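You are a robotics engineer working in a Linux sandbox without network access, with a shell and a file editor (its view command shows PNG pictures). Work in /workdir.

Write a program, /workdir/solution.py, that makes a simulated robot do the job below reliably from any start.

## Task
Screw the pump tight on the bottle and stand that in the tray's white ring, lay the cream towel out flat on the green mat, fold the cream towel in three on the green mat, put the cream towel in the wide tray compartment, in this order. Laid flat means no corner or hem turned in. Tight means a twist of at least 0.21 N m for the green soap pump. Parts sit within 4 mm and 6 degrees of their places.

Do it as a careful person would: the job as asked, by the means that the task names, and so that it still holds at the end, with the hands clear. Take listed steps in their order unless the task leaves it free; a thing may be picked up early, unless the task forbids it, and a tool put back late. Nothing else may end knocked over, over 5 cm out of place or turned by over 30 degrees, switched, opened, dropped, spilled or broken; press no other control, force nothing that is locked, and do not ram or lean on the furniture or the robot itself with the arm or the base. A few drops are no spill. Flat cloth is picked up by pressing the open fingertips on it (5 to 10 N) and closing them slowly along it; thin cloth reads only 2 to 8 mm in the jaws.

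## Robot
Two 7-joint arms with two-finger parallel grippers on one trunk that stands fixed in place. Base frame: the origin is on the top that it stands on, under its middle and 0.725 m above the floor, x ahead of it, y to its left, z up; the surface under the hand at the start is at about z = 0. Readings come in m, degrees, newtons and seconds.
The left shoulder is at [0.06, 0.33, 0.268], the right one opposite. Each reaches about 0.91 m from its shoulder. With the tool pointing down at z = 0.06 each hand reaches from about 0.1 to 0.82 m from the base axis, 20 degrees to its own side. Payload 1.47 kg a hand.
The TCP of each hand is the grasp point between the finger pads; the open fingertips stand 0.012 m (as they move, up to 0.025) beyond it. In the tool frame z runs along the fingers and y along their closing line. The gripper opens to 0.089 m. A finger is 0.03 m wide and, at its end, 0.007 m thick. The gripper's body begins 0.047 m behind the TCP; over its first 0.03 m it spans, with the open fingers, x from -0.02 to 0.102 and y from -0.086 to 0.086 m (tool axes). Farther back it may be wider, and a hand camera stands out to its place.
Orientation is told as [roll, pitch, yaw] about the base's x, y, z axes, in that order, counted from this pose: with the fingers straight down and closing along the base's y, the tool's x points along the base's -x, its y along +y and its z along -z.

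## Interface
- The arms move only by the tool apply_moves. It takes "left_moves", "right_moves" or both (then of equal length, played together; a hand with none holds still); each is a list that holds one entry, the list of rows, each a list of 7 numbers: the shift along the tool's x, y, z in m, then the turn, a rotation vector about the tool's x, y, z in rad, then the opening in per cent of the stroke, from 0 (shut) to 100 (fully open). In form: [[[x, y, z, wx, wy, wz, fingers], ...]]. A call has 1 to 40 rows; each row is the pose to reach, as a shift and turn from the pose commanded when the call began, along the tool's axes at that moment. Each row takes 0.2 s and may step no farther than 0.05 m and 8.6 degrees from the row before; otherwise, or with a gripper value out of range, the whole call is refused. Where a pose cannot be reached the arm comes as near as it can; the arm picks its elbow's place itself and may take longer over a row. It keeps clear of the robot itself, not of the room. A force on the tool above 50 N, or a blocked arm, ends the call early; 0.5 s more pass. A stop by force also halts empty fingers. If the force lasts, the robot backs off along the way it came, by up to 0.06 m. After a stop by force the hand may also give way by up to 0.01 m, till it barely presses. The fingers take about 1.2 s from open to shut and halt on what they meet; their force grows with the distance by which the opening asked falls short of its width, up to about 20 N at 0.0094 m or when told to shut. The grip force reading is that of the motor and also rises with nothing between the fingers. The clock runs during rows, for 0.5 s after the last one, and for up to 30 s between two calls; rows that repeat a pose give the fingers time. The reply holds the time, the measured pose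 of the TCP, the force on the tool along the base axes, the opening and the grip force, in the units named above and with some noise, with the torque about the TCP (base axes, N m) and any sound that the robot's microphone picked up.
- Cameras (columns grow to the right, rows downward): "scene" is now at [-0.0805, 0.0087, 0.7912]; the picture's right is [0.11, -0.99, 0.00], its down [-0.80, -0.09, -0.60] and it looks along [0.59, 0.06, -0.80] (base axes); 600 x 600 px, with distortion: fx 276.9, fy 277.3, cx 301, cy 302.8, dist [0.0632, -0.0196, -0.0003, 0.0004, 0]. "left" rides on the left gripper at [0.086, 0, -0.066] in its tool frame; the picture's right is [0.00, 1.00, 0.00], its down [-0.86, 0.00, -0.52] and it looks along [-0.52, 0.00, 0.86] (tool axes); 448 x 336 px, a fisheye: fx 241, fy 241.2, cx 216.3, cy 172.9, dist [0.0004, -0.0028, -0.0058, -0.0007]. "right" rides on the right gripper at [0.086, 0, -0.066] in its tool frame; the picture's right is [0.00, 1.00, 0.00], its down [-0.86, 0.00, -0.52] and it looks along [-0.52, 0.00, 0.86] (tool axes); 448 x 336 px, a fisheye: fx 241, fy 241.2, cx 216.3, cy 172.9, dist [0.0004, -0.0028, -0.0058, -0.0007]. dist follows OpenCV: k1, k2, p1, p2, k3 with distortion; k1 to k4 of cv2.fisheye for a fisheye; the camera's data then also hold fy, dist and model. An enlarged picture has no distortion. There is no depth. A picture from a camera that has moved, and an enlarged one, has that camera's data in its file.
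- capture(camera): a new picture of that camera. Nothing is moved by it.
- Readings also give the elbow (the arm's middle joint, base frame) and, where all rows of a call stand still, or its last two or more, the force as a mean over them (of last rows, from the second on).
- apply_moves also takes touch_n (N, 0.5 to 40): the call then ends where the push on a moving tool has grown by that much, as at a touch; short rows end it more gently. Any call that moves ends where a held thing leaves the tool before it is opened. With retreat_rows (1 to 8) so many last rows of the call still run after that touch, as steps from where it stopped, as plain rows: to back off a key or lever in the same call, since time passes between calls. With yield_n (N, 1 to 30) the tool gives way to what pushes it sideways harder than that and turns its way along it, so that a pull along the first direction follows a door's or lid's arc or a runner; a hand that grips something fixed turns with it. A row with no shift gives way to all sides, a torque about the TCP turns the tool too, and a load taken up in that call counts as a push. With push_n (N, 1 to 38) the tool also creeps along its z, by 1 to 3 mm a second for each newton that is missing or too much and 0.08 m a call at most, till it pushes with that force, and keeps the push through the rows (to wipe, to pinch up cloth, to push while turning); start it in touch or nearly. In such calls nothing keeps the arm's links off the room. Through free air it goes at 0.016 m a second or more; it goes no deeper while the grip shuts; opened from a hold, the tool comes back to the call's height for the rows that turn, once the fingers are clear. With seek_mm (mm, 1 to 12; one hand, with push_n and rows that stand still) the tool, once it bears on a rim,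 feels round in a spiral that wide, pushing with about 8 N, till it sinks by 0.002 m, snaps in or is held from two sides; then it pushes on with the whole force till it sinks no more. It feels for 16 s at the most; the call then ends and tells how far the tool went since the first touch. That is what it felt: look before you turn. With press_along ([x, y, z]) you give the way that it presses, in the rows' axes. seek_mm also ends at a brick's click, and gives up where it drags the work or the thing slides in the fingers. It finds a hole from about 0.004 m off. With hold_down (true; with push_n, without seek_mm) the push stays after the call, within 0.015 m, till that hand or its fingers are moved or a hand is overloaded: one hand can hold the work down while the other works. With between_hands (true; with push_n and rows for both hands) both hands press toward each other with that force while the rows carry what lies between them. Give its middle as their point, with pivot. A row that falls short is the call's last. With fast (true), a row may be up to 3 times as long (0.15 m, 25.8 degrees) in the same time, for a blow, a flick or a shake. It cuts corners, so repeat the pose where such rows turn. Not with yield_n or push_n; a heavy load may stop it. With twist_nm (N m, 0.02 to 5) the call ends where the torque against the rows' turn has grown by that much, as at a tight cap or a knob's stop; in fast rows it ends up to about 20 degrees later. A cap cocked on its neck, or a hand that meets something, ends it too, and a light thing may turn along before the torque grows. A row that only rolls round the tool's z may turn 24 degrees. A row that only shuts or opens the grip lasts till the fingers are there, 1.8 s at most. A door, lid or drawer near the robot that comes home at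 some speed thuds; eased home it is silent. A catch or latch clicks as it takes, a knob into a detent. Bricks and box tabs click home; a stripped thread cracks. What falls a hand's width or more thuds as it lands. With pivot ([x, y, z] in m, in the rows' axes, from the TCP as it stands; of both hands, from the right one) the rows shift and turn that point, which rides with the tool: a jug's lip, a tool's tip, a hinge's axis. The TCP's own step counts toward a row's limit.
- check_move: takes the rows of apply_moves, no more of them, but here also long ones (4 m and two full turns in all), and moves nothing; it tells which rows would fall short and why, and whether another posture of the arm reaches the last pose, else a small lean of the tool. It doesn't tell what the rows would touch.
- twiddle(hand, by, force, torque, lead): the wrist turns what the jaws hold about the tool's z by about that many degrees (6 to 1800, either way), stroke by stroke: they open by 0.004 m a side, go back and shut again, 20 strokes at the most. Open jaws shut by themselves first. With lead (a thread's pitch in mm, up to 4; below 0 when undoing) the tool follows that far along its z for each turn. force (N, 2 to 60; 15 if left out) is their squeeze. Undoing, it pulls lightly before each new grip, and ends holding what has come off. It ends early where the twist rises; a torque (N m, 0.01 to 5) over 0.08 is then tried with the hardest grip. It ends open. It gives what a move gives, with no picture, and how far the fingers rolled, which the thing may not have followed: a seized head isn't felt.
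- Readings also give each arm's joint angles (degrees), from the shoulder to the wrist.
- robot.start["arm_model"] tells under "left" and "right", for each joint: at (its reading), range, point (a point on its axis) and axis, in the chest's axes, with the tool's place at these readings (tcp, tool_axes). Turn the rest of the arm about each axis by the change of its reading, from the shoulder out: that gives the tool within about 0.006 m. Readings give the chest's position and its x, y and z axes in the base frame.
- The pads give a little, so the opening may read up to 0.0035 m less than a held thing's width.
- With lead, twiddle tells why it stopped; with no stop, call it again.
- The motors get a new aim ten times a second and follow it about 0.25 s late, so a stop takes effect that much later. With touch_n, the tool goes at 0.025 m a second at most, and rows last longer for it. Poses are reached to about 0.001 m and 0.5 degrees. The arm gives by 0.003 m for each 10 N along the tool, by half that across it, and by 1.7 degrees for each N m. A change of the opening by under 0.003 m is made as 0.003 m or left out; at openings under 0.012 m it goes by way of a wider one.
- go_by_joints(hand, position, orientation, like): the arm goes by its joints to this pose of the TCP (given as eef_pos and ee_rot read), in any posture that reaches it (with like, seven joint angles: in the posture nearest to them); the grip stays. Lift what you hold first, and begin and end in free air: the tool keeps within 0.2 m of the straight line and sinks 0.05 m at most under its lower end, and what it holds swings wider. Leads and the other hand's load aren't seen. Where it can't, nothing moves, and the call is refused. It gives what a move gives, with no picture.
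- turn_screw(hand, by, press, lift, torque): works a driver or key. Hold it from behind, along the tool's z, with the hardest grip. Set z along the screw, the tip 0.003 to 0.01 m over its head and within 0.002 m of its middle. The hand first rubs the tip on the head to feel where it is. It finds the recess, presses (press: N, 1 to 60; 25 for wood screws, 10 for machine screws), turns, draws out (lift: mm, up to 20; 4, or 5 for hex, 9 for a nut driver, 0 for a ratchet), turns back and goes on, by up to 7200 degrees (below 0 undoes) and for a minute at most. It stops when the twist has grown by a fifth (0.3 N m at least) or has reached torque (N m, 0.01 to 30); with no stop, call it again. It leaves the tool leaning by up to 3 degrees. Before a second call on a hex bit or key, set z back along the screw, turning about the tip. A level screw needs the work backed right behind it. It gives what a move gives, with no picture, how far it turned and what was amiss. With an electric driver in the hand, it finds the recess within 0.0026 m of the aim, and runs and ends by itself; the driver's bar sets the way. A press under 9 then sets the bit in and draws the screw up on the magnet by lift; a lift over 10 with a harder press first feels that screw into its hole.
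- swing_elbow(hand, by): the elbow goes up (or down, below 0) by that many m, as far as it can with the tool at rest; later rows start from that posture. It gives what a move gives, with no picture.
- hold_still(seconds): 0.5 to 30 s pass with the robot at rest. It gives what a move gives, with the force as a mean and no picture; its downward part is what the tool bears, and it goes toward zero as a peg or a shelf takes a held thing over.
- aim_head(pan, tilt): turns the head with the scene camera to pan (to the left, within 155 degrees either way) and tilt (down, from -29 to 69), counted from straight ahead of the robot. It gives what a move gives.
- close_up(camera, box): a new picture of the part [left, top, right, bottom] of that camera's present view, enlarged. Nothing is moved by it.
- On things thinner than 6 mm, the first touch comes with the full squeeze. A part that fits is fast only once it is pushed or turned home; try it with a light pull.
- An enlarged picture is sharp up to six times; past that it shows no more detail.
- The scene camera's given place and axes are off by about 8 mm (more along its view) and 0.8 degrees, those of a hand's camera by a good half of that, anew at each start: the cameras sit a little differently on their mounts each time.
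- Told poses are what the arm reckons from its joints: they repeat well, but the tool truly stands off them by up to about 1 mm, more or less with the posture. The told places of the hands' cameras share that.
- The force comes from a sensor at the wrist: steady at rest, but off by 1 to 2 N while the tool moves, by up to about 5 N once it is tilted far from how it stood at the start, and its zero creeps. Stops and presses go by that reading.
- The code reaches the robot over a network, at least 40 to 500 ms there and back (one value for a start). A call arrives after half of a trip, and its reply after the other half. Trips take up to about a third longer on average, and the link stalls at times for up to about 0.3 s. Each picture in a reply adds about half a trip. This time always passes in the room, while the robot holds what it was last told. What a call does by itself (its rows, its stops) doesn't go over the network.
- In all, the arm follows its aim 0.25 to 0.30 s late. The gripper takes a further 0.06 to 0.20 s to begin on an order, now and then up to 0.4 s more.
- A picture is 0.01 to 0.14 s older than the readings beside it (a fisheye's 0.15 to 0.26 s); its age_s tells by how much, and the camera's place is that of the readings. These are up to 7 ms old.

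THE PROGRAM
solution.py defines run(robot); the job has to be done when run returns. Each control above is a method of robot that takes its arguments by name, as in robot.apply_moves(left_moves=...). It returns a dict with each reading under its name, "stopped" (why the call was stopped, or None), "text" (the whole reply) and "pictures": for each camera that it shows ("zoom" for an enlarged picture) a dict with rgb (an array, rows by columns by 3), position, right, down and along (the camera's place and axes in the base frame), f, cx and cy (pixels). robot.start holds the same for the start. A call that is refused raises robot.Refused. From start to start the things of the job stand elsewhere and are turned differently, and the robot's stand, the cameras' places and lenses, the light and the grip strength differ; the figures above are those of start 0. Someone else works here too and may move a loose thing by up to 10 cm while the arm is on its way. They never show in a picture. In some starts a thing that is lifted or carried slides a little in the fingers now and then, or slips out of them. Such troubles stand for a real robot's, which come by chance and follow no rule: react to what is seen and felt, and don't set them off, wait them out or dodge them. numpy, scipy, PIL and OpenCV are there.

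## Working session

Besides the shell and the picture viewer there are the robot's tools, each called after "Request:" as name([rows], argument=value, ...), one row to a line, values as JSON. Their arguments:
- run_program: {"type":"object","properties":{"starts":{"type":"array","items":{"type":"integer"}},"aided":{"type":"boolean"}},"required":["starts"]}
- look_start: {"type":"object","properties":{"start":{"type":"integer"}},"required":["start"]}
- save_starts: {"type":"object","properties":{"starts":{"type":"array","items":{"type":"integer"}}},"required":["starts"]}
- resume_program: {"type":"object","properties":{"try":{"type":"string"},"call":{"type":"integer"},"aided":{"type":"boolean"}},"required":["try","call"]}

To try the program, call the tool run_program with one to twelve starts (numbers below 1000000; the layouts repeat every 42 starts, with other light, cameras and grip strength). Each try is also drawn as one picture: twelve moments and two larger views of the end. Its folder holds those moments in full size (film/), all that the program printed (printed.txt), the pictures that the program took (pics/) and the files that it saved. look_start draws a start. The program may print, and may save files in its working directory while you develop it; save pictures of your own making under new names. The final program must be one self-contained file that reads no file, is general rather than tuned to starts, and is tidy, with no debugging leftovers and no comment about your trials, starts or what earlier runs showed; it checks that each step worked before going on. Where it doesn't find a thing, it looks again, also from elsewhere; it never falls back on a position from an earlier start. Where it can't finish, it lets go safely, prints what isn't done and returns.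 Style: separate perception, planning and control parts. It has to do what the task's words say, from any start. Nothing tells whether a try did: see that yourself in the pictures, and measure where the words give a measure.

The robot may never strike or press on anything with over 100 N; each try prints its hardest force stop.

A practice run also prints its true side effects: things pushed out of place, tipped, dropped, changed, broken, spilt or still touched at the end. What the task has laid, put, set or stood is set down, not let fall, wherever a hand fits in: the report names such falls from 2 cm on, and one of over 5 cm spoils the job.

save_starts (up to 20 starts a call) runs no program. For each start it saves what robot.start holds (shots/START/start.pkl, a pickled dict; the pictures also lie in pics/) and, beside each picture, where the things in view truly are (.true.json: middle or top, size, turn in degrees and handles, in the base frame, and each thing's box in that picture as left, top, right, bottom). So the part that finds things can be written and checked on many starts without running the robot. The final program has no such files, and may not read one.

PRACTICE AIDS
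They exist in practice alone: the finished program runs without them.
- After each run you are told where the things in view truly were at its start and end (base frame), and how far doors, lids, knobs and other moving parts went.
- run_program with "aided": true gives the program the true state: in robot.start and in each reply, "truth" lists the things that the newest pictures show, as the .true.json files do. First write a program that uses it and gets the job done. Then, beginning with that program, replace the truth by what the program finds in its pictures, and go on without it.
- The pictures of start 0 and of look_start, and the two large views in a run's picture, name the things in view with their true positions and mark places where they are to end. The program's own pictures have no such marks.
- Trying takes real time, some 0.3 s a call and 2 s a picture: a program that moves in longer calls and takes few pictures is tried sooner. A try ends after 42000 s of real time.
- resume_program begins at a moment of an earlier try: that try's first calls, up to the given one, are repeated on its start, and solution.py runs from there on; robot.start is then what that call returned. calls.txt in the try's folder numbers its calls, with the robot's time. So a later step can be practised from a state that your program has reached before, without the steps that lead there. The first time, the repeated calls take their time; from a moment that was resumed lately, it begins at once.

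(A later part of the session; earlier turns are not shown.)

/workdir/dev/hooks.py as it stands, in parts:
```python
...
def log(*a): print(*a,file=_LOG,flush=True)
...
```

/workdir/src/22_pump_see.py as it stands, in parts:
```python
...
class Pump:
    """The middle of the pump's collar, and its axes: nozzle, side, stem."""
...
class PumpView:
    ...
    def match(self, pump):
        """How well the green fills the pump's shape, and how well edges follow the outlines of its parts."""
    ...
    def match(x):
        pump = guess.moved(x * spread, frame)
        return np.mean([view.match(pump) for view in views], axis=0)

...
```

Request:
run_program(starts=[0,2,11,12,29,35,39,43,52,58,63,80], aided=true)

```text
start 0: the program ran to its end; ended at 373 s after 212 calls; force stops 0; side effects: none; picture: runs/018_start0/film.png
truly, at the start (base frame, m): washstand tray middle [0.563, -0.204, 0.01], turned 77.0 degrees; ribbed bottle middle [0.5, -0.164, 0.051], turned 77.0 degrees; green soap pump middle [0.625, -0.195, 0.02], turned -6.0 degrees; cream towel middle [0.355, 0.223, 0.018], its own corners [[0.265, 0.15, 0.007], [0.408, 0.131, 0.003], [0.484, 0.124, 0.003], [0.272, 0.19, 0.058]], 32% lying open; green mat top [0.385, 0.12, 0.0], turned -90.0 degrees; wide tray compartment top [0.571, -0.17, 0.005], turned 77.0 degrees; green soap pump head middle [0.638, -0.132, 0.018], slid to -0.0 (shut 0.0, open 0.009); blank module middle [0.285, 0.392, 0.016], turned -87.0 degrees; blue barred rocker middle [0.375, 0.433, 0.021], turned -90.0 degrees; red switch module middle [0.285, 0.448, 0.018], turned -92.0 degrees; red barred rocker middle [0.375, 0.485, 0.021], turned -90.0 degrees
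truly, at the end (base frame, m): washstand tray middle [0.563, -0.204, 0.01], turned 77.0 degrees; ribbed bottle middle [0.609, -0.311, 0.051], turned 34.0 degrees; green soap pump middle [0.609, -0.311, 0.059], turned 179.0 degrees; cream towel middle [0.355, 0.223, 0.018], its own corners [[0.265, 0.15, 0.007], [0.408, 0.131, 0.003], [0.484, 0.124, 0.003], [0.272, 0.19, 0.058]], 32% lying open; green mat top [0.385, 0.12, 0.0], turned -90.0 degrees; wide tray compartment top [0.571, -0.17, 0.005], turned 77.0 degrees; green soap pump head middle [0.603, -0.311, 0.123], slid to -0.0 (shut 0.0, open 0.009)
truly, parts that move: green soap pump head slides from 0 (shut) to 9 (open) mm: -0 at the start, -0 to -0 on the way, -0 at the end
trying the pump again: the pump does not go into the bottle
pump done 372.7

start 2: the program ran to its end; ended at 248 s after 142 calls; force stops 0; side effects: none; picture: runs/018_start2/film.png
truly, at the start (base frame, m): washstand tray middle [0.34, -0.32, 0.01], turned -10.0 degrees; ribbed bottle middle [0.378, -0.256, 0.051], turned -10.0 degrees; green soap pump middle [0.352, -0.382, 0.02], turned -94.0 degrees; cream towel middle [0.335, 0.081, 0.019], its own corners [[0.229, 0.029, 0.005], [0.329, -0.005, 0.005], [0.463, -0.025, 0.004], [0.25, 0.072, 0.056]], 32% lying open; green mat top [0.385, 0.02, 0.0], turned -90.0 degrees; wide tray compartment top [0.375, -0.327, 0.005], turned -10.0 degrees; green soap pump head middle [0.416, -0.392, 0.018], slid to -0.0 (shut 0.0, open 0.009); blank module middle [0.285, 0.292, 0.016], turned -87.0 degrees; blue barred rocker middle [0.375, 0.333, 0.021], turned -90.0 degrees; red switch module middle [0.285, 0.348, 0.018], turned -92.0 degrees; red barred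 rocker middle [0.375, 0.385, 0.021], turned -90.0 degrees; rocker board middle [0.375, 0.385, 0.011], turned -90.0 degrees
truly, at the end (base frame, m): washstand tray middle [0.341, -0.32, 0.01], turned -10.0 degrees; ribbed bottle middle [0.235, -0.372, 0.051], turned 95.0 degrees; green soap pump middle [0.235, -0.372, 0.059], turned 162.0 degrees; cream towel middle [0.335, 0.081, 0.019], its own corners [[0.229, 0.029, 0.005], [0.329, -0.005, 0.005], [0.463, -0.025, 0.004], [0.25, 0.072, 0.056]], 32% lying open; green mat top [0.385, 0.02, 0.0], turned -90.0 degrees; wide tray compartment top [0.375, -0.327, 0.005], turned -10.0 degrees; green soap pump head middle [0.229, -0.37, 0.123], slid to -0.0 (shut 0.0, open 0.009)
truly, parts that move: green soap pump head slides from 0 (shut) to 9 (open) mm: -0 at the start, -0 to -0 on the way, -0 at the end
pump done 247.5

start 11: the program ran to its end; ended at 662 s after 476 calls; force stops 0; side effects: none; picture: runs/018_start11/film.png
truly, at the start (base frame, m): washstand tray middle [0.227, 0.002, 0.01], turned 171.0 degrees; ribbed bottle middle [0.191, -0.063, 0.051], turned 171.0 degrees; green soap pump middle [0.214, 0.063, 0.02], turned 88.0 degrees; cream towel middle [0.595, 0.026, 0.019], its own corners [[0.595, 0.136, 0.006], [0.522, 0.061, 0.005], [0.444, -0.04, 0.005], [0.62, 0.104, 0.055]], 31% lying open; green mat top [0.52, 0.015, 0.0], turned -180.0 degrees; wide tray compartment top [0.193, 0.008, 0.005], turned 171.0 degrees; green soap pump head middle [0.15, 0.072, 0.018], slid to -0.0 (shut 0.0, open 0.009); blank module middle [0.792, 0.115, 0.016], turned -177.0 degrees
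truly, at the end (base frame, m): washstand tray middle [0.227, 0.002, 0.01], turned 171.0 degrees; ribbed bottle middle [0.191, -0.063, 0.051], turned 171.0 degrees; green soap pump middle [0.221, 0.063, 0.02], turned 86.0 degrees; cream towel middle [0.595, 0.026, 0.019], its own corners [[0.595, 0.136, 0.006], [0.522, 0.061, 0.005], [0.444, -0.04, 0.005], [0.62, 0.104, 0.055]], 31% lying open; green mat top [0.52, 0.015, 0.0], turned -180.0 degrees; wide tray compartment top [0.193, 0.008, 0.005], turned 171.0 degrees; green soap pump head middle [0.157, 0.073, 0.018], slid to -0.0 (shut 0.0, open 0.009)
truly, parts that move: green soap pump head slides from 0 (shut) to 9 (open) mm: -0 at the start, -0 to -0 on the way, -0 at the end
trying the pump again: the right arm finds no way
trying the pump again: the right arm finds no way
trying the pump again: the right arm finds no way
trying the pump again: the right arm finds no way
trying the pump again: the right arm finds no way
trying the pump again: the right arm finds no way
trying the pump again: the right arm finds no way
trying the pump again: the right arm finds no way
EXC Failure('the pump could not be screwed on and stood in the ring')

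start 12: the program ran to its end; ended at 358 s after 234 calls; force stops 0; side effects: none; picture: runs/018_start12/film.png
truly, at the start (base frame, m): washstand tray middle [0.294, -0.342, 0.01], turned -169.0 degrees; ribbed bottle middle [0.283, -0.415, 0.051], turned -169.0 degrees; green soap pump middle [0.261, -0.289, 0.02], turned 107.0 degrees; cream towel middle [0.369, 0.046, 0.019], its own corners [[0.257, 0.046, 0.005], [0.332, -0.028, 0.005], [0.445, -0.096, 0.006], [0.288, 0.073, 0.059]], 30% lying open; green mat top [0.335, -0.03, 0.0], turned -90.0 degrees; wide tray compartment top [0.26, -0.348, 0.005], turned -169.0 degrees
truly, at the end (base frame, m): washstand tray middle [0.294, -0.342, 0.01], turned -169.0 degrees; ribbed bottle middle [0.283, -0.415, 0.051], turned -169.0 degrees; green soap pump middle [0.261, -0.289, 0.02], turned 107.0 degrees; cream towel middle [0.369, 0.046, 0.019], its own corners [[0.257, 0.046, 0.005], [0.332, -0.028, 0.005], [0.445, -0.096, 0.006], [0.288, 0.073, 0.059]], 30% lying open; green mat top [0.335, -0.03, 0.0], turned -90.0 degrees; wide tray compartment top [0.26, -0.348, 0.005], turned -169.0 degrees; green soap pump head middle [0.198, -0.302, 0.018], slid to -0.0 (shut 0.0, open 0.009)
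truly, parts that move: green soap pump head slides from 0 (shut) to 9 (open) mm: -0 at the start, -0 to -0 on the way, -0 at the end
trying the pump again: a pose was out of reach
trying the pump again: a pose was out of reach
trying the pump again: a pose was out of reach
trying the pump again: a pose was out of reach
trying the pump again: a pose was out of reach
trying the pump again: a pose was out of reach
trying the pump again: a pose was out of reach
trying the pump again: a pose was out of reach
EXC Failure('the pump could not be screwed on and stood in the ring')

start 29: the program ran to its end; ended at 744 s after 504 calls; force stops 1, the hardest at 68 N; side effects: none; picture: runs/018_start29/film.png
truly, at the start (base frame, m): washstand tray middle [0.382, -0.501, 0.01], turned 178.0 degrees; ribbed bottle middle [0.354, -0.57, 0.051], turned 178.0 degrees; green soap pump middle [0.361, -0.442, 0.02], turned 94.0 degrees; cream towel middle [0.431, -0.162, 0.019], its own corners [[0.325, -0.198, 0.007], [0.415, -0.258, 0.023], [0.544, -0.283, 0.005], [0.348, -0.164, 0.059]], 32% lying open; green mat top [0.385, -0.18, 0.0], turned -90.0 degrees; wide tray compartment top [0.347, -0.499, 0.005], turned 178.0 degrees; blank module middle [0.285, 0.092, 0.016], turned -87.0 degrees; blue barred rocker middle [0.375, 0.133, 0.021], turned -90.0 degrees; red switch module middle [0.285, 0.148, 0.018], turned -92.0 degrees; red barred rocker middle [0.375, 0.185, 0.021], turned -90.0 degrees; rocker board middle [0.375, 0.185, 0.011], turned -90.0 degrees; yellow switch module middle [0.287, 0.204, 0.018], turned -86.0 degrees; yellow barred rocker middle [0.375, 0.237, 0.021], turned -90.0 degrees; socket guard middle [0.21, 0.17,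 0.011], turned -105.0 degrees
truly, at the end (base frame, m): washstand tray middle [0.382, -0.501, 0.01], turned 178.0 degrees; ribbed bottle middle [0.476, -0.434, 0.051], turned 171.0 degrees; green soap pump middle [0.476, -0.434, 0.059], turned -156.0 degrees; cream towel middle [0.431, -0.162, 0.019], its own corners [[0.325, -0.198, 0.007], [0.415, -0.258, 0.023], [0.544, -0.283, 0.005], [0.348, -0.164, 0.059]], 32% lying open; green mat top [0.385, -0.18, 0.0], turned -90.0 degrees; wide tray compartment top [0.347, -0.499, 0.005], turned 178.0 degrees; green soap pump head middle [0.47, -0.436, 0.123], slid to -0.0 (shut 0.0, open 0.009)
truly, parts that move: green soap pump head slides from 0 (shut) to 9 (open) mm: -0 at the start, -0 to -0 on the way, -0 at the end
trying the pump again: the bottle did not come along
trying the pump again: the bottle's neck is not to be seen under the pump
trying the pump again: the bottle's neck is not to be seen under the pump
trying the pump again: the bottle's neck is not to be seen under the pump
pump done 743.6

start 35: the program ran to its end; ended at 424 s after 262 calls; force stops 0; side effects: none; picture: runs/018_start35/film.png
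truly, at the start (base frame, m): washstand tray middle [0.548, -0.037, 0.01], turned 74.0 degrees; ribbed bottle middle [0.487, 0.006, 0.051], turned 74.0 degrees; green soap pump middle [0.61, -0.031, 0.02], turned -9.0 degrees; cream towel middle [0.136, -0.083, 0.019], its own corners [[0.214, -0.161, 0.005], [0.213, -0.058, 0.005], [0.19, 0.072, 0.003], [0.183, -0.153, 0.056]], 30% lying open; green mat top [0.18, -0.015, 0.0], turned 0.0 degrees; wide tray compartment top [0.557, -0.003, 0.005], turned 74.0 degrees; green soap pump head middle [0.626, 0.031, 0.018], slid to -0.0 (shut 0.0, open 0.009)
truly, at the end (base frame, m): washstand tray middle [0.548, -0.037, 0.01], turned 74.0 degrees; ribbed bottle middle [0.591, -0.145, 0.051], turned 83.0 degrees; green soap pump middle [0.591, -0.145, 0.059], turned -88.0 degrees; cream towel middle [0.136, -0.083, 0.019], its own corners [[0.214, -0.161, 0.005], [0.213, -0.058, 0.005], [0.19, 0.072, 0.003], [0.183, -0.153, 0.056]], 30% lying open; green mat top [0.18, -0.015, 0.0], turned 0.0 degrees; wide tray compartment top [0.557, -0.003, 0.005], turned 74.0 degrees; green soap pump head middle [0.59, -0.151, 0.123], slid to -0.0 (shut 0.0, open 0.009)
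truly, parts that move: green soap pump head slides from 0 (shut) to 9 (open) mm: -0 at the start, -0 to -0 on the way, -0 at the end
trying the pump again: the pump does not go into the bottle
trying the pump again: the bottle did not come along
pump done 424.0

start 39: the program ran to its end; ended at 218 s after 129 calls; force stops 0; side effects: none; picture: runs/018_start39/film.png
truly, at the start (base frame, m): washstand tray middle [0.369, -0.32, 0.01], turned -178.0 degrees; ribbed bottle middle [0.346, -0.391, 0.051], turned -178.0 degrees; green soap pump middle [0.344, -0.263, 0.02], turned 99.0 degrees; cream towel middle [0.372, 0.09, 0.019], its own corners [[0.26, 0.087, 0.005], [0.339, 0.011, 0.006], [0.459, -0.05, 0.004], [0.289, 0.11, 0.057]], 31% lying open; green mat top [0.385, 0.02, 0.0], turned -90.0 degrees; wide tray compartment top [0.334, -0.321, 0.005], turned -178.0 degrees; green soap pump head middle [0.28, -0.266, 0.018], slid to -0.0 (shut 0.0, open 0.009); blue barred rocker middle [0.375, 0.333, 0.021], turned -90.0 degrees
truly, at the end (base frame, m): washstand tray middle [0.369, -0.32, 0.01], turned -178.0 degrees; ribbed bottle middle [0.46, -0.246, 0.051], turned -175.0 degrees; green soap pump middle [0.46, -0.246, 0.059], turned 59.0 degrees; cream towel middle [0.372, 0.09, 0.019], its own corners [[0.26, 0.087, 0.005], [0.339, 0.011, 0.006], [0.459, -0.05, 0.004], [0.289, 0.11, 0.057]], 31% lying open; green mat top [0.385, 0.02, 0.0], turned -90.0 degrees; wide tray compartment top [0.334, -0.321, 0.005], turned -178.0 degrees; green soap pump head middle [0.463, -0.24, 0.123], slid to -0.0 (shut 0.0, open 0.009)
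truly, parts that move: green soap pump head slides from 0 (shut) to 9 (open) mm: -0 at the start, -0 to -0 on the way, -0 at the end
pump done 218.1

start 43: the program ran to its end; ended at 383 s after 245 calls; force stops 0; side effects: none; picture: runs/018_start43/film.png
truly, at the start (base frame, m): washstand tray middle [0.544, -0.109, 0.01], turned -104.0 degrees; ribbed bottle middle [0.606, -0.15, 0.051], turned -104.0 degrees; green soap pump middle [0.482, -0.118, 0.02], turned 173.0 degrees; cream towel middle [0.158, -0.064, 0.019], its own corners [[0.213, -0.169, 0.007], [0.239, -0.072, 0.007], [0.27, 0.057, 0.006], [0.172, -0.147, 0.052]], 31% lying open; green mat top [0.18, -0.015, 0.0], turned 0.0 degrees; wide tray compartment top [0.536, -0.143, 0.005], turned -104.0 degrees; green soap pump head middle [0.468, -0.18, 0.018], slid to -0.0 (shut 0.0, open 0.009)
truly, at the end (base frame, m): washstand tray middle [0.544, -0.109, 0.01], turned -104.0 degrees; ribbed bottle middle [0.606, -0.152, 0.051], turned -110.0 degrees; green soap pump middle [0.606, -0.157, 0.071], turned 4.0 degrees; cream towel middle [0.158, -0.064, 0.019], its own corners [[0.213, -0.169, 0.007], [0.239, -0.072, 0.007], [0.27, 0.057, 0.006], [0.172, -0.147, 0.052]], 31% lying open; green mat top [0.18, -0.015, 0.0], turned 0.0 degrees; wide tray compartment top [0.536, -0.143, 0.005], turned -104.0 degrees; green soap pump head middle [0.614, -0.137, 0.132], slid to -0.0 (shut 0.0, open 0.009)
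truly, parts that move: green soap pump head slides from 0 (shut) to 9 (open) mm: -0 at the start, -0 to -0 on the way, -0 at the end
trying the pump again: the pump does not go into the bottle
trying the pump again: the pump is no longer where it was seen
trying the pump again: the pump is no longer where it was seen
trying the pump again: the pump is no longer where it was seen
trying the pump again: the pump is no longer where it was seen
trying the pump again: the pump is no longer where it was seen
trying the pump again: the pump is no longer where it was seen
trying the pump again: the pump is no longer where it was seen
EXC Failure('the pump could not be screwed on and stood in the ring')

start 52: the program ran to its end; ended at 538 s after 317 calls; force stops 0; side effects: none; picture: runs/018_start52/film.png
truly, at the start (base frame, m): washstand tray middle [0.518, 0.063, 0.01], turned -100.0 degrees; ribbed bottle middle [0.583, 0.026, 0.051], turned -100.0 degrees; green soap pump middle [0.457, 0.051, 0.02], turned 176.0 degrees; cream towel middle [0.179, -0.08, 0.019], its own corners [[0.226, -0.186, 0.006], [0.26, -0.093, 0.006], [0.294, 0.035, 0.005], [0.185, -0.165, 0.058]], 31% lying open; green mat top [0.18, -0.015, 0.0], turned 0.0 degrees; wide tray compartment top [0.512, 0.029, 0.005], turned -100.0 degrees; green soap pump head middle [0.447, -0.013, 0.018], slid to -0.0 (shut 0.0, open 0.009)
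truly, at the end (base frame, m): washstand tray middle [0.518, 0.063, 0.01], turned -100.0 degrees; ribbed bottle middle [0.465, 0.166, 0.051], turned -86.0 degrees; green soap pump middle [0.465, 0.166, 0.059], turned -77.0 degrees; cream towel middle [0.179, -0.08, 0.019], its own corners [[0.226, -0.186, 0.006], [0.26, -0.093, 0.006], [0.294, 0.035, 0.005], [0.185, -0.165, 0.058]], 31% lying open; green mat top [0.18, -0.015, 0.0], turned 0.0 degrees; wide tray compartment top [0.512, 0.029, 0.005], turned -100.0 degrees; green soap pump head middle [0.472, 0.166, 0.123], slid to -0.0 (shut 0.0, open 0.009)
truly, parts that move: green soap pump head slides from 0 (shut) to 9 (open) mm: -0 at the start, -0 to -0 on the way, -0 at the end
trying the pump again: the left arm finds no way
trying the pump again: the pump has slipped
trying the pump again: the pump is no longer where it was seen
pump done 538.0

start 58: the program ran to its end; ended at 216 s after 128 calls; force stops 0; side effects: none; picture: runs/018_start58/film.png
truly, at the start (base frame, m): washstand tray middle [0.315, -0.344, 0.01], turned 75.0 degrees; ribbed bottle middle [0.255, -0.301, 0.051], turned 75.0 degrees; green soap pump middle [0.378, -0.337, 0.02], turned -9.0 degrees; cream towel middle [0.322, 0.086, 0.019], its own corners [[0.212, 0.043, 0.006], [0.347, -0.014, 0.003], [0.434, -0.03, 0.007], [0.236, 0.094, 0.062]], 32% lying open; green mat top [0.385, 0.02, 0.0], turned -90.0 degrees; wide tray compartment top [0.325, -0.31, 0.005], turned 75.0 degrees; green soap pump head middle [0.393, -0.275, 0.018], slid to -0.0 (shut 0.0, open 0.009); blank module middle [0.285, 0.292, 0.016], turned -87.0 degrees; blue barred rocker middle [0.375, 0.333, 0.021],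 turned -90.0 degrees
truly, at the end (base frame, m): washstand tray middle [0.315, -0.344, 0.01], turned 75.0 degrees; ribbed bottle middle [0.359, -0.451, 0.051], turned 137.0 degrees; green soap pump middle [0.359, -0.451, 0.059], turned 101.0 degrees; cream towel middle [0.322, 0.086, 0.019], its own corners [[0.212, 0.043, 0.006], [0.347, -0.014, 0.003], [0.434, -0.03, 0.007], [0.236, 0.094, 0.062]], 32% lying open; green mat top [0.385, 0.02, 0.0], turned -90.0 degrees; wide tray compartment top [0.325, -0.31, 0.005], turned 75.0 degrees; green soap pump head middle [0.357, -0.445, 0.123], slid to -0.0 (shut 0.0, open 0.009)
truly, parts that move: green soap pump head slides from 0 (shut) to 9 (open) mm: -0 at the start, -0 to -0 on the way, -0 at the end
pump done 216.3

start 63: the program ran to its end; ended at 1087 s after 700 calls; force stops 0; side effects: none; picture: runs/018_start63/film.png
truly, at the start (base frame, m): washstand tray middle [0.347, -0.335, 0.01], turned -112.0 degrees; ribbed bottle middle [0.402, -0.385, 0.051], turned -112.0 degrees; green soap pump middle [0.284, -0.335, 0.02], turned 165.0 degrees; cream towel middle [0.324, 0.12, 0.018], its own corners [[0.226, 0.057, 0.007], [0.327, 0.025, 0.021], [0.457, 0.022, 0.006], [0.243, 0.098, 0.057]], 32% lying open; green mat top [0.385, 0.02, 0.0], turned -90.0 degrees; wide tray compartment top [0.334, -0.368, 0.005], turned -112.0 degrees; green soap pump head middle [0.262, -0.395, 0.018], slid to -0.0 (shut 0.0, open 0.009)
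truly, at the end (base frame, m): washstand tray middle [0.346, -0.335, 0.01], turned -112.0 degrees; ribbed bottle middle [0.315, -0.223, 0.051], turned -53.0 degrees; green soap pump middle [0.315, -0.223, 0.059], turned 116.0 degrees; cream towel middle [0.324, 0.12, 0.018], its own corners [[0.226, 0.057, 0.007], [0.327, 0.025, 0.021], [0.457, 0.022, 0.006], [0.243, 0.098, 0.057]], 32% lying open; green mat top [0.385, 0.02, 0.0], turned -90.0 degrees; wide tray compartment top [0.333, -0.368, 0.005], turned -112.0 degrees; green soap pump head middle [0.316, -0.217, 0.123], slid to -0.0 (shut 0.0, open 0.009)
truly, parts that move: green soap pump head slides from 0 (shut) to 9 (open) mm: -0 at the start, -0 to -0 on the way, -0 at the end
trying the pump again: the bottle's neck is not to be seen under the pump
trying the pump again: the bottle's neck is not to be seen under the pump
trying the pump again: the bottle's neck is not to be seen under the pump
trying the pump again: the bottle did not come along
trying the pump again: the bottle's neck is not to be seen under the pump
pump done 1086.7

start 80: the program ran to its end; ended at 839 s after 921 calls; force stops 0; side effects: none; picture: runs/018_start80/film.png
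truly, at the start (base frame, m): washstand tray middle [0.258, 0.097, 0.01], turned 75.0 degrees; ribbed bottle middle [0.197, 0.139, 0.051], turned 75.0 degrees; green soap pump middle [0.32, 0.104, 0.02], turned -8.0 degrees; cream towel middle [0.611, 0.086, 0.018], its own corners [[0.536, 0.165, 0.005], [0.534, 0.066, 0.006], [0.557, -0.069, 0.004], [0.571, 0.16, 0.058]], 32% lying open; green mat top [0.52, 0.015, 0.0], turned -180.0 degrees; wide tray compartment top [0.267, 0.131, 0.005], turned 75.0 degrees; green soap pump head middle [0.336, 0.167, 0.018], slid to -0.0 (shut 0.0, open 0.009)
truly, at the end (base frame, m): washstand tray middle [0.258, 0.097, 0.01], turned 75.0 degrees; ribbed bottle middle [0.197, 0.14, 0.051], turned 75.0 degrees; green soap pump middle [0.338, 0.08, 0.02], turned -1.0 degrees; cream towel middle [0.611, 0.086, 0.018], its own corners [[0.536, 0.165, 0.005], [0.534, 0.066, 0.006], [0.557, -0.069, 0.004], [0.571, 0.16, 0.058]], 32% lying open; green mat top [0.52, 0.015, 0.0], turned -180.0 degrees; wide tray compartment top [0.267, 0.131, 0.005], turned 75.0 degrees; green soap pump head middle [0.345, 0.144, 0.018], slid to -0.0 (shut 0.0, open 0.009)
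truly, parts that move: green soap pump head slides from 0 (shut) to 9 (open) mm: -0 at the start, -0 to -0 on the way, -0 at the end
trying the pump again: the bottle's neck is not to be seen under the pump
trying the pump again: the pump does not go into the bottle
trying the pump again: the bottle's neck is not to be seen under the pump
trying the pump again: the pump does not go into the bottle
trying the pump again: the bottle's neck is not to be seen under the pump
trying the pump again: the bottle's neck is not to be seen under the pump
trying the pump again: the bottle's neck is not to be seen under the pump
trying the pump again: the bottle's neck is not to be seen under the pump
EXC Failure('the pump could not be screwed on and stood in the ring')
```

```bash
cd /workdir; cat > dev/pv.sh <<'EOF'
#!/bin/bash
# compact view of a pump log
python3 - "$@" <<'PY'
import sys,re
L=open(sys.argv[1]+'/log.txt').read().split('\n'); n=int(sys.argv[2]) if len(sys.argv)>2 else 40; skip=int(sys.argv[3]) if len(sys.argv)>3 else 0
out=[]; last=''; num=''; probes=0
for i,l in enumerate(L):
    m=re.match(r'#(\d+)',l)
    if m: num=m[1]
    if "'touch_n': 6" in l: probes+=1
    if l.startswith('LEAVE find_circles') and '0.018' in L[i-1]: out.append(f'{num} neck '+l[19:])
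    elif l.startswith('LEAVE fit_pump') and '0.0006' in L[i-1]: out.append(f'{num} hand '+L[i-1].split('Pump(')[1][:58]+' -> '+l[20:])
    elif l.startswith(('RAISE','LEAVE feel_in','LEAVE check_hold','LEAVE find_bottle','LEAVE pick','LEAVE tighten')): out.append(f'{num} '+l[:90]+(f' probes {probes}' if 'feel' in l else '')+' '+re.sub(r'stem \[.*?\] ','',L[i+1].strip())[:110]*('TRUE' in L[i+1])); probes=0
    elif '>>' in l and ('reach' in l or 'limit' in l or 'left the' in l or 'leant' in l) or 'REFUSED' in l: out.append(f'{num} '+l.strip()[:230])
    elif "'touch_n': 3.5" in l and '>>' in L[i+1] and 'stopped' in L[i+1]: out.append(l[:110]+' TUBE STOP')
print('\n'.join(out[skip:skip+n]))
PY
EOF
chmod +x dev/pv.sh; for s in 0 35 43; do echo == $s; dev/pv.sh runs/018_start$s 30; done
```

```text
== 0
39 neck ([ 0.4985 -0.1647  0.005 ],0.5384)
42 neck ([ 0.5009 -0.1622  0.005 ],0.4926)
42 LEAVE find_bottle None TRUE collar [ 0.6286 -0.1612  0.02  ] tilt 90 yaw -6.0 | bottle [0.5, -0.164, 0.051] 0 77.0
52 hand c=[ 0.6299 -0.1629  0.0195],stem=[0.1082 0.994  0.0124],no -> c=[ 0.6309 -0.1592  0.0221],stem=[0.1103 0.9931 0.0393],noz=-6,m=0.91)
53 LEAVE pick right TRUE collar [ 0.6286 -0.1632  0.184 ] tilt 89 yaw -6.0 | bottle [0.5, -0.164, 0.051] 0 77.0
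56 hand c=[ 0.5013 -0.1701  0.2085],stem=[ 0.0125 -0.0193  0.9997] -> c=[ 0.5005 -0.1673  0.2082],stem=[ 0.0339 -0.1199  0.9922],noz=27,m=0.78)
56 LEAVE check_hold None TRUE collar [ 0.501 -0.17   0.206] tilt 0 yaw 30.0 | bottle [0.5, -0.164, 0.051] 0 77.0
57 neck ([ 0.5014 -0.1657  0.005 ],0.2268)
64 neck ([ 0.4997 -0.1626  0.005 ],0.5369)
67 neck ([ 0.4984 -0.1647  0.005 ],0.4811)
67 LEAVE find_bottle None TRUE collar [ 0.4456 -0.1567  0.193 ] tilt 53 yaw -81.0 | bottle [0.5, -0.164, 0.051] 0 77.0
70 hand c=[ 0.5067 -0.1663  0.2093],stem=[-0.0298  0.0074  0.9995] -> c=[ 0.5032 -0.166   0.2087],stem=[-0.0453  0.0084  0.9989],noz=-95,m=0.92)
70 LEAVE check_hold None TRUE collar [ 0.502 -0.165  0.207] tilt 2 yaw -91.0 | bottle [0.5, -0.164, 0.051] 0 77.0
71 neck ([ 0.4969 -0.1634  0.005 ],0.3358)
#73 apply {'touch_n': 3.5} t=115.2/487 r p=[0.487,-0.1597,0.1852] r=[0.4,63.4,165.2] F=[-0.3,1.1,-0.2] T=[-0.1 TUBE STOP
80 neck ([ 0.4979 -0.1634  0.005 ],0.4712)
83 neck ([ 0.5009 -0.1635  0.005 ],0.4671)
83 LEAVE find_bottle None TRUE collar [ 0.4923 -0.2173  0.192 ] tilt 50 yaw 8.0 | bottle [0.5, -0.164, 0.051] 0 77.0
86 hand c=[ 0.5004 -0.1576  0.2083],stem=[-0.0046 -0.0268  0.9996] -> c=[ 0.5    -0.1568  0.2087],stem=[-0.0081 -0.0242  0.9997],noz=9,m=0.90)
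86 LEAVE check_hold None TRUE collar [ 0.5   -0.161  0.207] tilt 3 yaw 13.0 | bottle [0.5, -0.164, 0.051] 0 77.0
87 neck ([ 0.5002 -0.1668  0.005 ],0.3)
113 LEAVE feel_in False probes 24 TRUE collar [ 0.499 -0.166  0.106] tilt 3 yaw 13.0 | bottle [0.501, -0.167, 0.051] 0 74.0
114 RAISE insert Mishap('the pump does not go into the bottle') 
133 neck ([ 0.5011 -0.1657  0.005 ],0.4916)
136 neck ([ 0.4984 -0.1671  0.005 ],0.4765)
136 LEAVE find_bottle None TRUE collar [ 0.63   -0.1631  0.02  ] tilt 90 yaw -5.0 | bottle [0.501, -0.167, 0.051] 0 74.0
146 hand c=[ 0.6313 -0.1644  0.0197],stem=[0.0844 0.9964 0.0093],no -> c=[ 0.6326 -0.1604  0.0225],stem=[ 0.0799  0.9962 -0.0355],noz=-5,m=0.89)
147 LEAVE pick right TRUE collar [ 0.6306 -0.1632  0.187 ] tilt 93 yaw -6.0 | bottle [0.501, -0.167, 0.051] 0 74.0
150 hand c=[ 0.5018 -0.1719  0.2088],stem=[-0.0157  0.047   0.9988] -> c=[ 0.5014 -0.1715  0.2076],stem=[-0.0247  0.0655  0.9975],noz=27,m=0.84)
150 LEAVE check_hold None TRUE collar [ 0.501 -0.173  0.207] tilt 4 yaw 32.0 | bottle [0.501, -0.167, 0.051] 0 74.0
== 35
39 neck ([0.4879 0.004  0.005 ],0.5506)
42 neck ([0.4887 0.007  0.005 ],0.5324)
42 LEAVE find_bottle None TRUE collar [0.6153 0.0026 0.02  ] tilt 90 yaw -9.0 | bottle [0.487, 0.006, 0.051] 0 74.0
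53 hand c=[ 0.6153 -0.0013  0.0205],stem=[0.1495 0.9888 0.0038],no -> c=[0.6169 0.0027 0.0233],stem=[ 0.149   0.9865 -0.0681],noz=-9,m=0.90)
54 LEAVE pick left TRUE collar [0.6179 0.0055 0.187 ] tilt 95 yaw -10.0 | bottle [0.487, 0.006, 0.051] 0 74.0
57 hand c=[0.4844 0.002  0.2088],stem=[0.0571 0.0372 0.9977],noz=- -> c=[0.4851 0.0027 0.2091],stem=[0.0682 0.0427 0.9968],noz=-50,m=0.93)
57 LEAVE check_hold None TRUE collar [0.483 0.002 0.21 ] tilt 5 yaw -45.0 | bottle [0.487, 0.006, 0.051] 0 74.0
58 neck ([0.4852 0.0042 0.005 ],0.4628)
#60 apply {'touch_n': 3.5} t=87.0/363 l p=[0.4752,-0.0017,0.1783] r=[-0.2,69.6,-150.0] F=[-0.4,0.1,1.3] T=[-0. TUBE STOP
68 neck ([0.4879 0.0037 0.005 ],0.5553)
71 neck ([0.4888 0.0073 0.005 ],0.5273)
71 LEAVE find_bottle None TRUE collar [0.508 0.331 0.739] tilt 3 yaw -74.0 | bottle [0.487, 0.006, 0.051] 0 74.0
72 #72 go_by_joints REFUSED it found no way there; nothing moved
73 #73 go_by_joints REFUSED it found no way there; nothing moved
74 #74 go_by_joints REFUSED it found no way there; nothing moved
77 hand c=[0.4856 0.0105 0.2098],stem=[ 0.0231 -0.0642  0.9977],no -> c=[0.4849 0.0099 0.2108],stem=[ 0.015  -0.0615  0.998 ],noz=-165,m=0.92)
77 LEAVE check_hold None TRUE collar [0.485 0.012 0.209] tilt 5 yaw -149.0 | bottle [0.487, 0.006, 0.051] 0 74.0
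78 neck ([0.4849 0.0067 0.005 ],0.409)
#80 apply {'touch_n': 3.5} t=110.7/484 l p=[0.4844,0.0196,0.1794] r=[-0.7,69.7,104.1] F=[-0.2,0.3,0.2] T=[0.01 TUBE STOP
81 RAISE insert Mishap('the pump does not go into the bottle') 
99 neck ([0.7142 0.1271 0.    ],0.002841)
106 neck ([0.4846 0.005  0.005 ],0.4656)
109 neck ([0.4871 0.0069 0.005 ],0.466)
109 LEAVE find_bottle None TRUE collar [ 0.5355 -0.0771  0.019 ] tilt 87 yaw -31.0 | bottle [0.487, 0.006, 0.051] 0 74.0
120 hand c=[ 0.5376 -0.0771  0.0218],stem=[-0.4916 -0.869   0.0573] -> c=[ 0.5369 -0.0759  0.0224],stem=[-0.4829 -0.873   0.0686],noz=-30,m=0.94)
121 LEAVE pick right TRUE collar [ 0.5335 -0.0757  0.17  ] tilt 87 yaw -29.0 | bottle [0.487, 0.006, 0.051] 0 74.0
124 hand c=[0.4903 0.0045 0.205 ],stem=[-0.0146  0.0078  0.9999],no -> c=[0.4918 0.0035 0.2029],stem=[0.0883 0.0121 0.996 ],noz=73,m=0.93)
124 LEAVE check_hold None TRUE collar [0.489 0.005 0.204] tilt 5 yaw 77.0 | bottle [0.487, 0.006, 0.051] 0 74.0
125 neck ([0.4849 0.003  0.005 ],0.4387)
142 LEAVE feel_in True probes 15 TRUE collar [0.496 0.008 0.102] tilt 12 yaw 77.0 | bottle [0.49, 0.007, 0.051] 1 74.0
== 43
41 neck ([ 0.6062 -0.1517  0.005 ],0.5307)
44 neck ([ 0.6045 -0.1485  0.005 ],0.4758)
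44 LEAVE find_bottle None TRUE collar [ 0.4779 -0.1517  0.02  ] tilt 90 yaw 173.0 | bottle [0.606, -0.15, 0.051] 0 -104.0
54 hand c=[ 0.4773 -0.1493  0.0196],stem=[-0.1198 -0.9924  0.0298] -> c=[ 0.4759 -0.1517  0.0216],stem=[-0.114  -0.9935 -0.0031],noz=173,m=0.94)
55 LEAVE pick right TRUE collar [ 0.4759 -0.1507  0.185 ] tilt 91 yaw 173.0 | bottle [0.606, -0.15, 0.051] 0 -104.0
58 hand c=[ 0.6003 -0.149   0.2072],stem=[ 0.0337 -0.0073  0.9994] -> c=[ 0.6    -0.1484  0.2064],stem=[ 0.0562 -0.0125  0.9983],noz=-90,m=0.90)
58 LEAVE check_hold None TRUE collar [ 0.6   -0.148  0.208] tilt 3 yaw -86.0 | bottle [0.606, -0.15, 0.051] 0 -104.0
59 neck ([ 0.6007 -0.1495  0.005 ],0.2797)
85 LEAVE feel_in False probes 24 TRUE collar [ 0.605 -0.152  0.106] tilt 2 yaw -86.0 | bottle [0.605, -0.149, 0.051] 1 -103.0
92 neck ([ 0.6035 -0.1488  0.005 ],0.5316)
95 neck ([ 0.6065 -0.1499  0.005 ],0.5072)
95 LEAVE find_bottle None TRUE collar [ 0.5965 -0.2006  0.194 ] tilt 55 yaw 11.0 | bottle [0.605, -0.149, 0.051] 0 -102.0
98 hand c=[ 0.6037 -0.1542  0.2075],stem=[0.0028 0.0349 0.9994],no -> c=[ 0.6035 -0.1535  0.2064],stem=[0.0027 0.0521 0.9986],noz=-1,m=0.91)
98 LEAVE check_hold None TRUE collar [ 0.602 -0.154  0.208] tilt 2 yaw 4.0 | bottle [0.605, -0.149, 0.051] 0 -102.0
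99 neck ([ 0.6051 -0.1516  0.005 ],0.4106)
125 LEAVE feel_in False probes 24 TRUE collar [ 0.606 -0.149  0.106] tilt 2 yaw 4.0 | bottle [0.606, -0.152, 0.051] 0 -110.0
126 RAISE insert Mishap('the pump does not go into the bottle') 
127 #127 go_by_joints REFUSED it found no way there; nothing moved
158 RAISE pick Mishap('the pump is no longer where it was seen') 
172 RAISE pick Mishap('the pump is no longer where it was seen') 
186 RAISE pick Mishap('the pump is no longer where it was seen') 
200 RAISE pick Mishap('the pump is no longer where it was seen') 
214 RAISE pick Mishap('the pump is no longer where it was seen') 
228 RAISE pick Mishap('the pump is no longer where it was seen') 
242 RAISE pick Mishap('the pump is no longer where it was seen') 
```

```bash
cd /workdir; wc -l src/*.py dev/*.py; cat mk.sh; cat dev/pv.sh
```

```text
    31 src/00_head.py
    86 src/10_geom.py
   107 src/20_pic.py
   109 src/21_scene.py
   145 src/22_pump_see.py
   145 src/24_towel_see.py
   118 src/30_arm.py
   156 src/35_plan.py
   133 src/36_pump_plan.py
    75 src/37_cloth_plan.py
   139 src/40_rig.py
   145 src/45_eyes.py
   339 src/50_pump.py
   126 src/60_towel.py
    23 dev/e1.py
     9 dev/e10.py
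    23 dev/e2.py
    17 dev/e3.py
    26 dev/e4.py
    80 dev/e5.py
    82 dev/e6.py
    24 dev/e7.py
    60 dev/e8.py
    15 dev/e9.py
     9 dev/fmt.py
    48 dev/hooks.py
    15 dev/kin0.py
    96 dev/lib0.py
    42 dev/off.py
    18 dev/ov.py
     4 dev/sub.py
    22 dev/track_test.py
    46 dev/wrap.py
  2513 total
#!/bin/bash
# mk.sh experiment.py : library + hooks + experiment
cd /workdir; cat src/[0-8]*.py dev/hooks.py "$@" > solution.py; python3 -m py_compile solution.py && date
#!/bin/bash
# compact view of a pump log
python3 - "$@" <<'PY'
import sys,re
L=open(sys.argv[1]+'/log.txt').read().split('\n'); n=int(sys.argv[2]) if len(sys.argv)>2 else 40; skip=int(sys.argv[3]) if len(sys.argv)>3 else 0
out=[]; last=''; num=''; probes=0
for i,l in enumerate(L):
    m=re.match(r'#(\d+)',l)
    if m: num=m[1]
    if "'touch_n': 6" in l: probes+=1
    if l.startswith('LEAVE find_circles') and '0.018' in L[i-1]: out.append(f'{num} neck '+l[19:])
    elif l.startswith('LEAVE fit_pump') and '0.0006' in L[i-1]: out.append(f'{num} hand '+L[i-1].split('Pump(')[1][:58]+' -> '+l[20:])
    elif l.startswith(('RAISE','LEAVE feel_in','LEAVE check_hold','LEAVE find_bottle','LEAVE pick','LEAVE tighten')): out.append(f'{num} '+l[:90]+(f' probes {probes}' if 'feel' in l else '')+' '+re.sub(r'stem \[.*?\] ','',L[i+1].strip())[:110]*('TRUE' in L[i+1])); probes=0
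    elif '>>' in l and ('reach' in l or 'limit' in l or 'left the' in l or 'leant' in l) or 'REFUSED' in l: out.append(f'{num} '+l.strip()[:230])
    elif "'touch_n': 3.5" in l and '>>' in L[i+1] and 'stopped' in L[i+1]: out.append(l[:110]+' TUBE STOP')
print('\n'.join(out[skip:skip+n]))
PY
```

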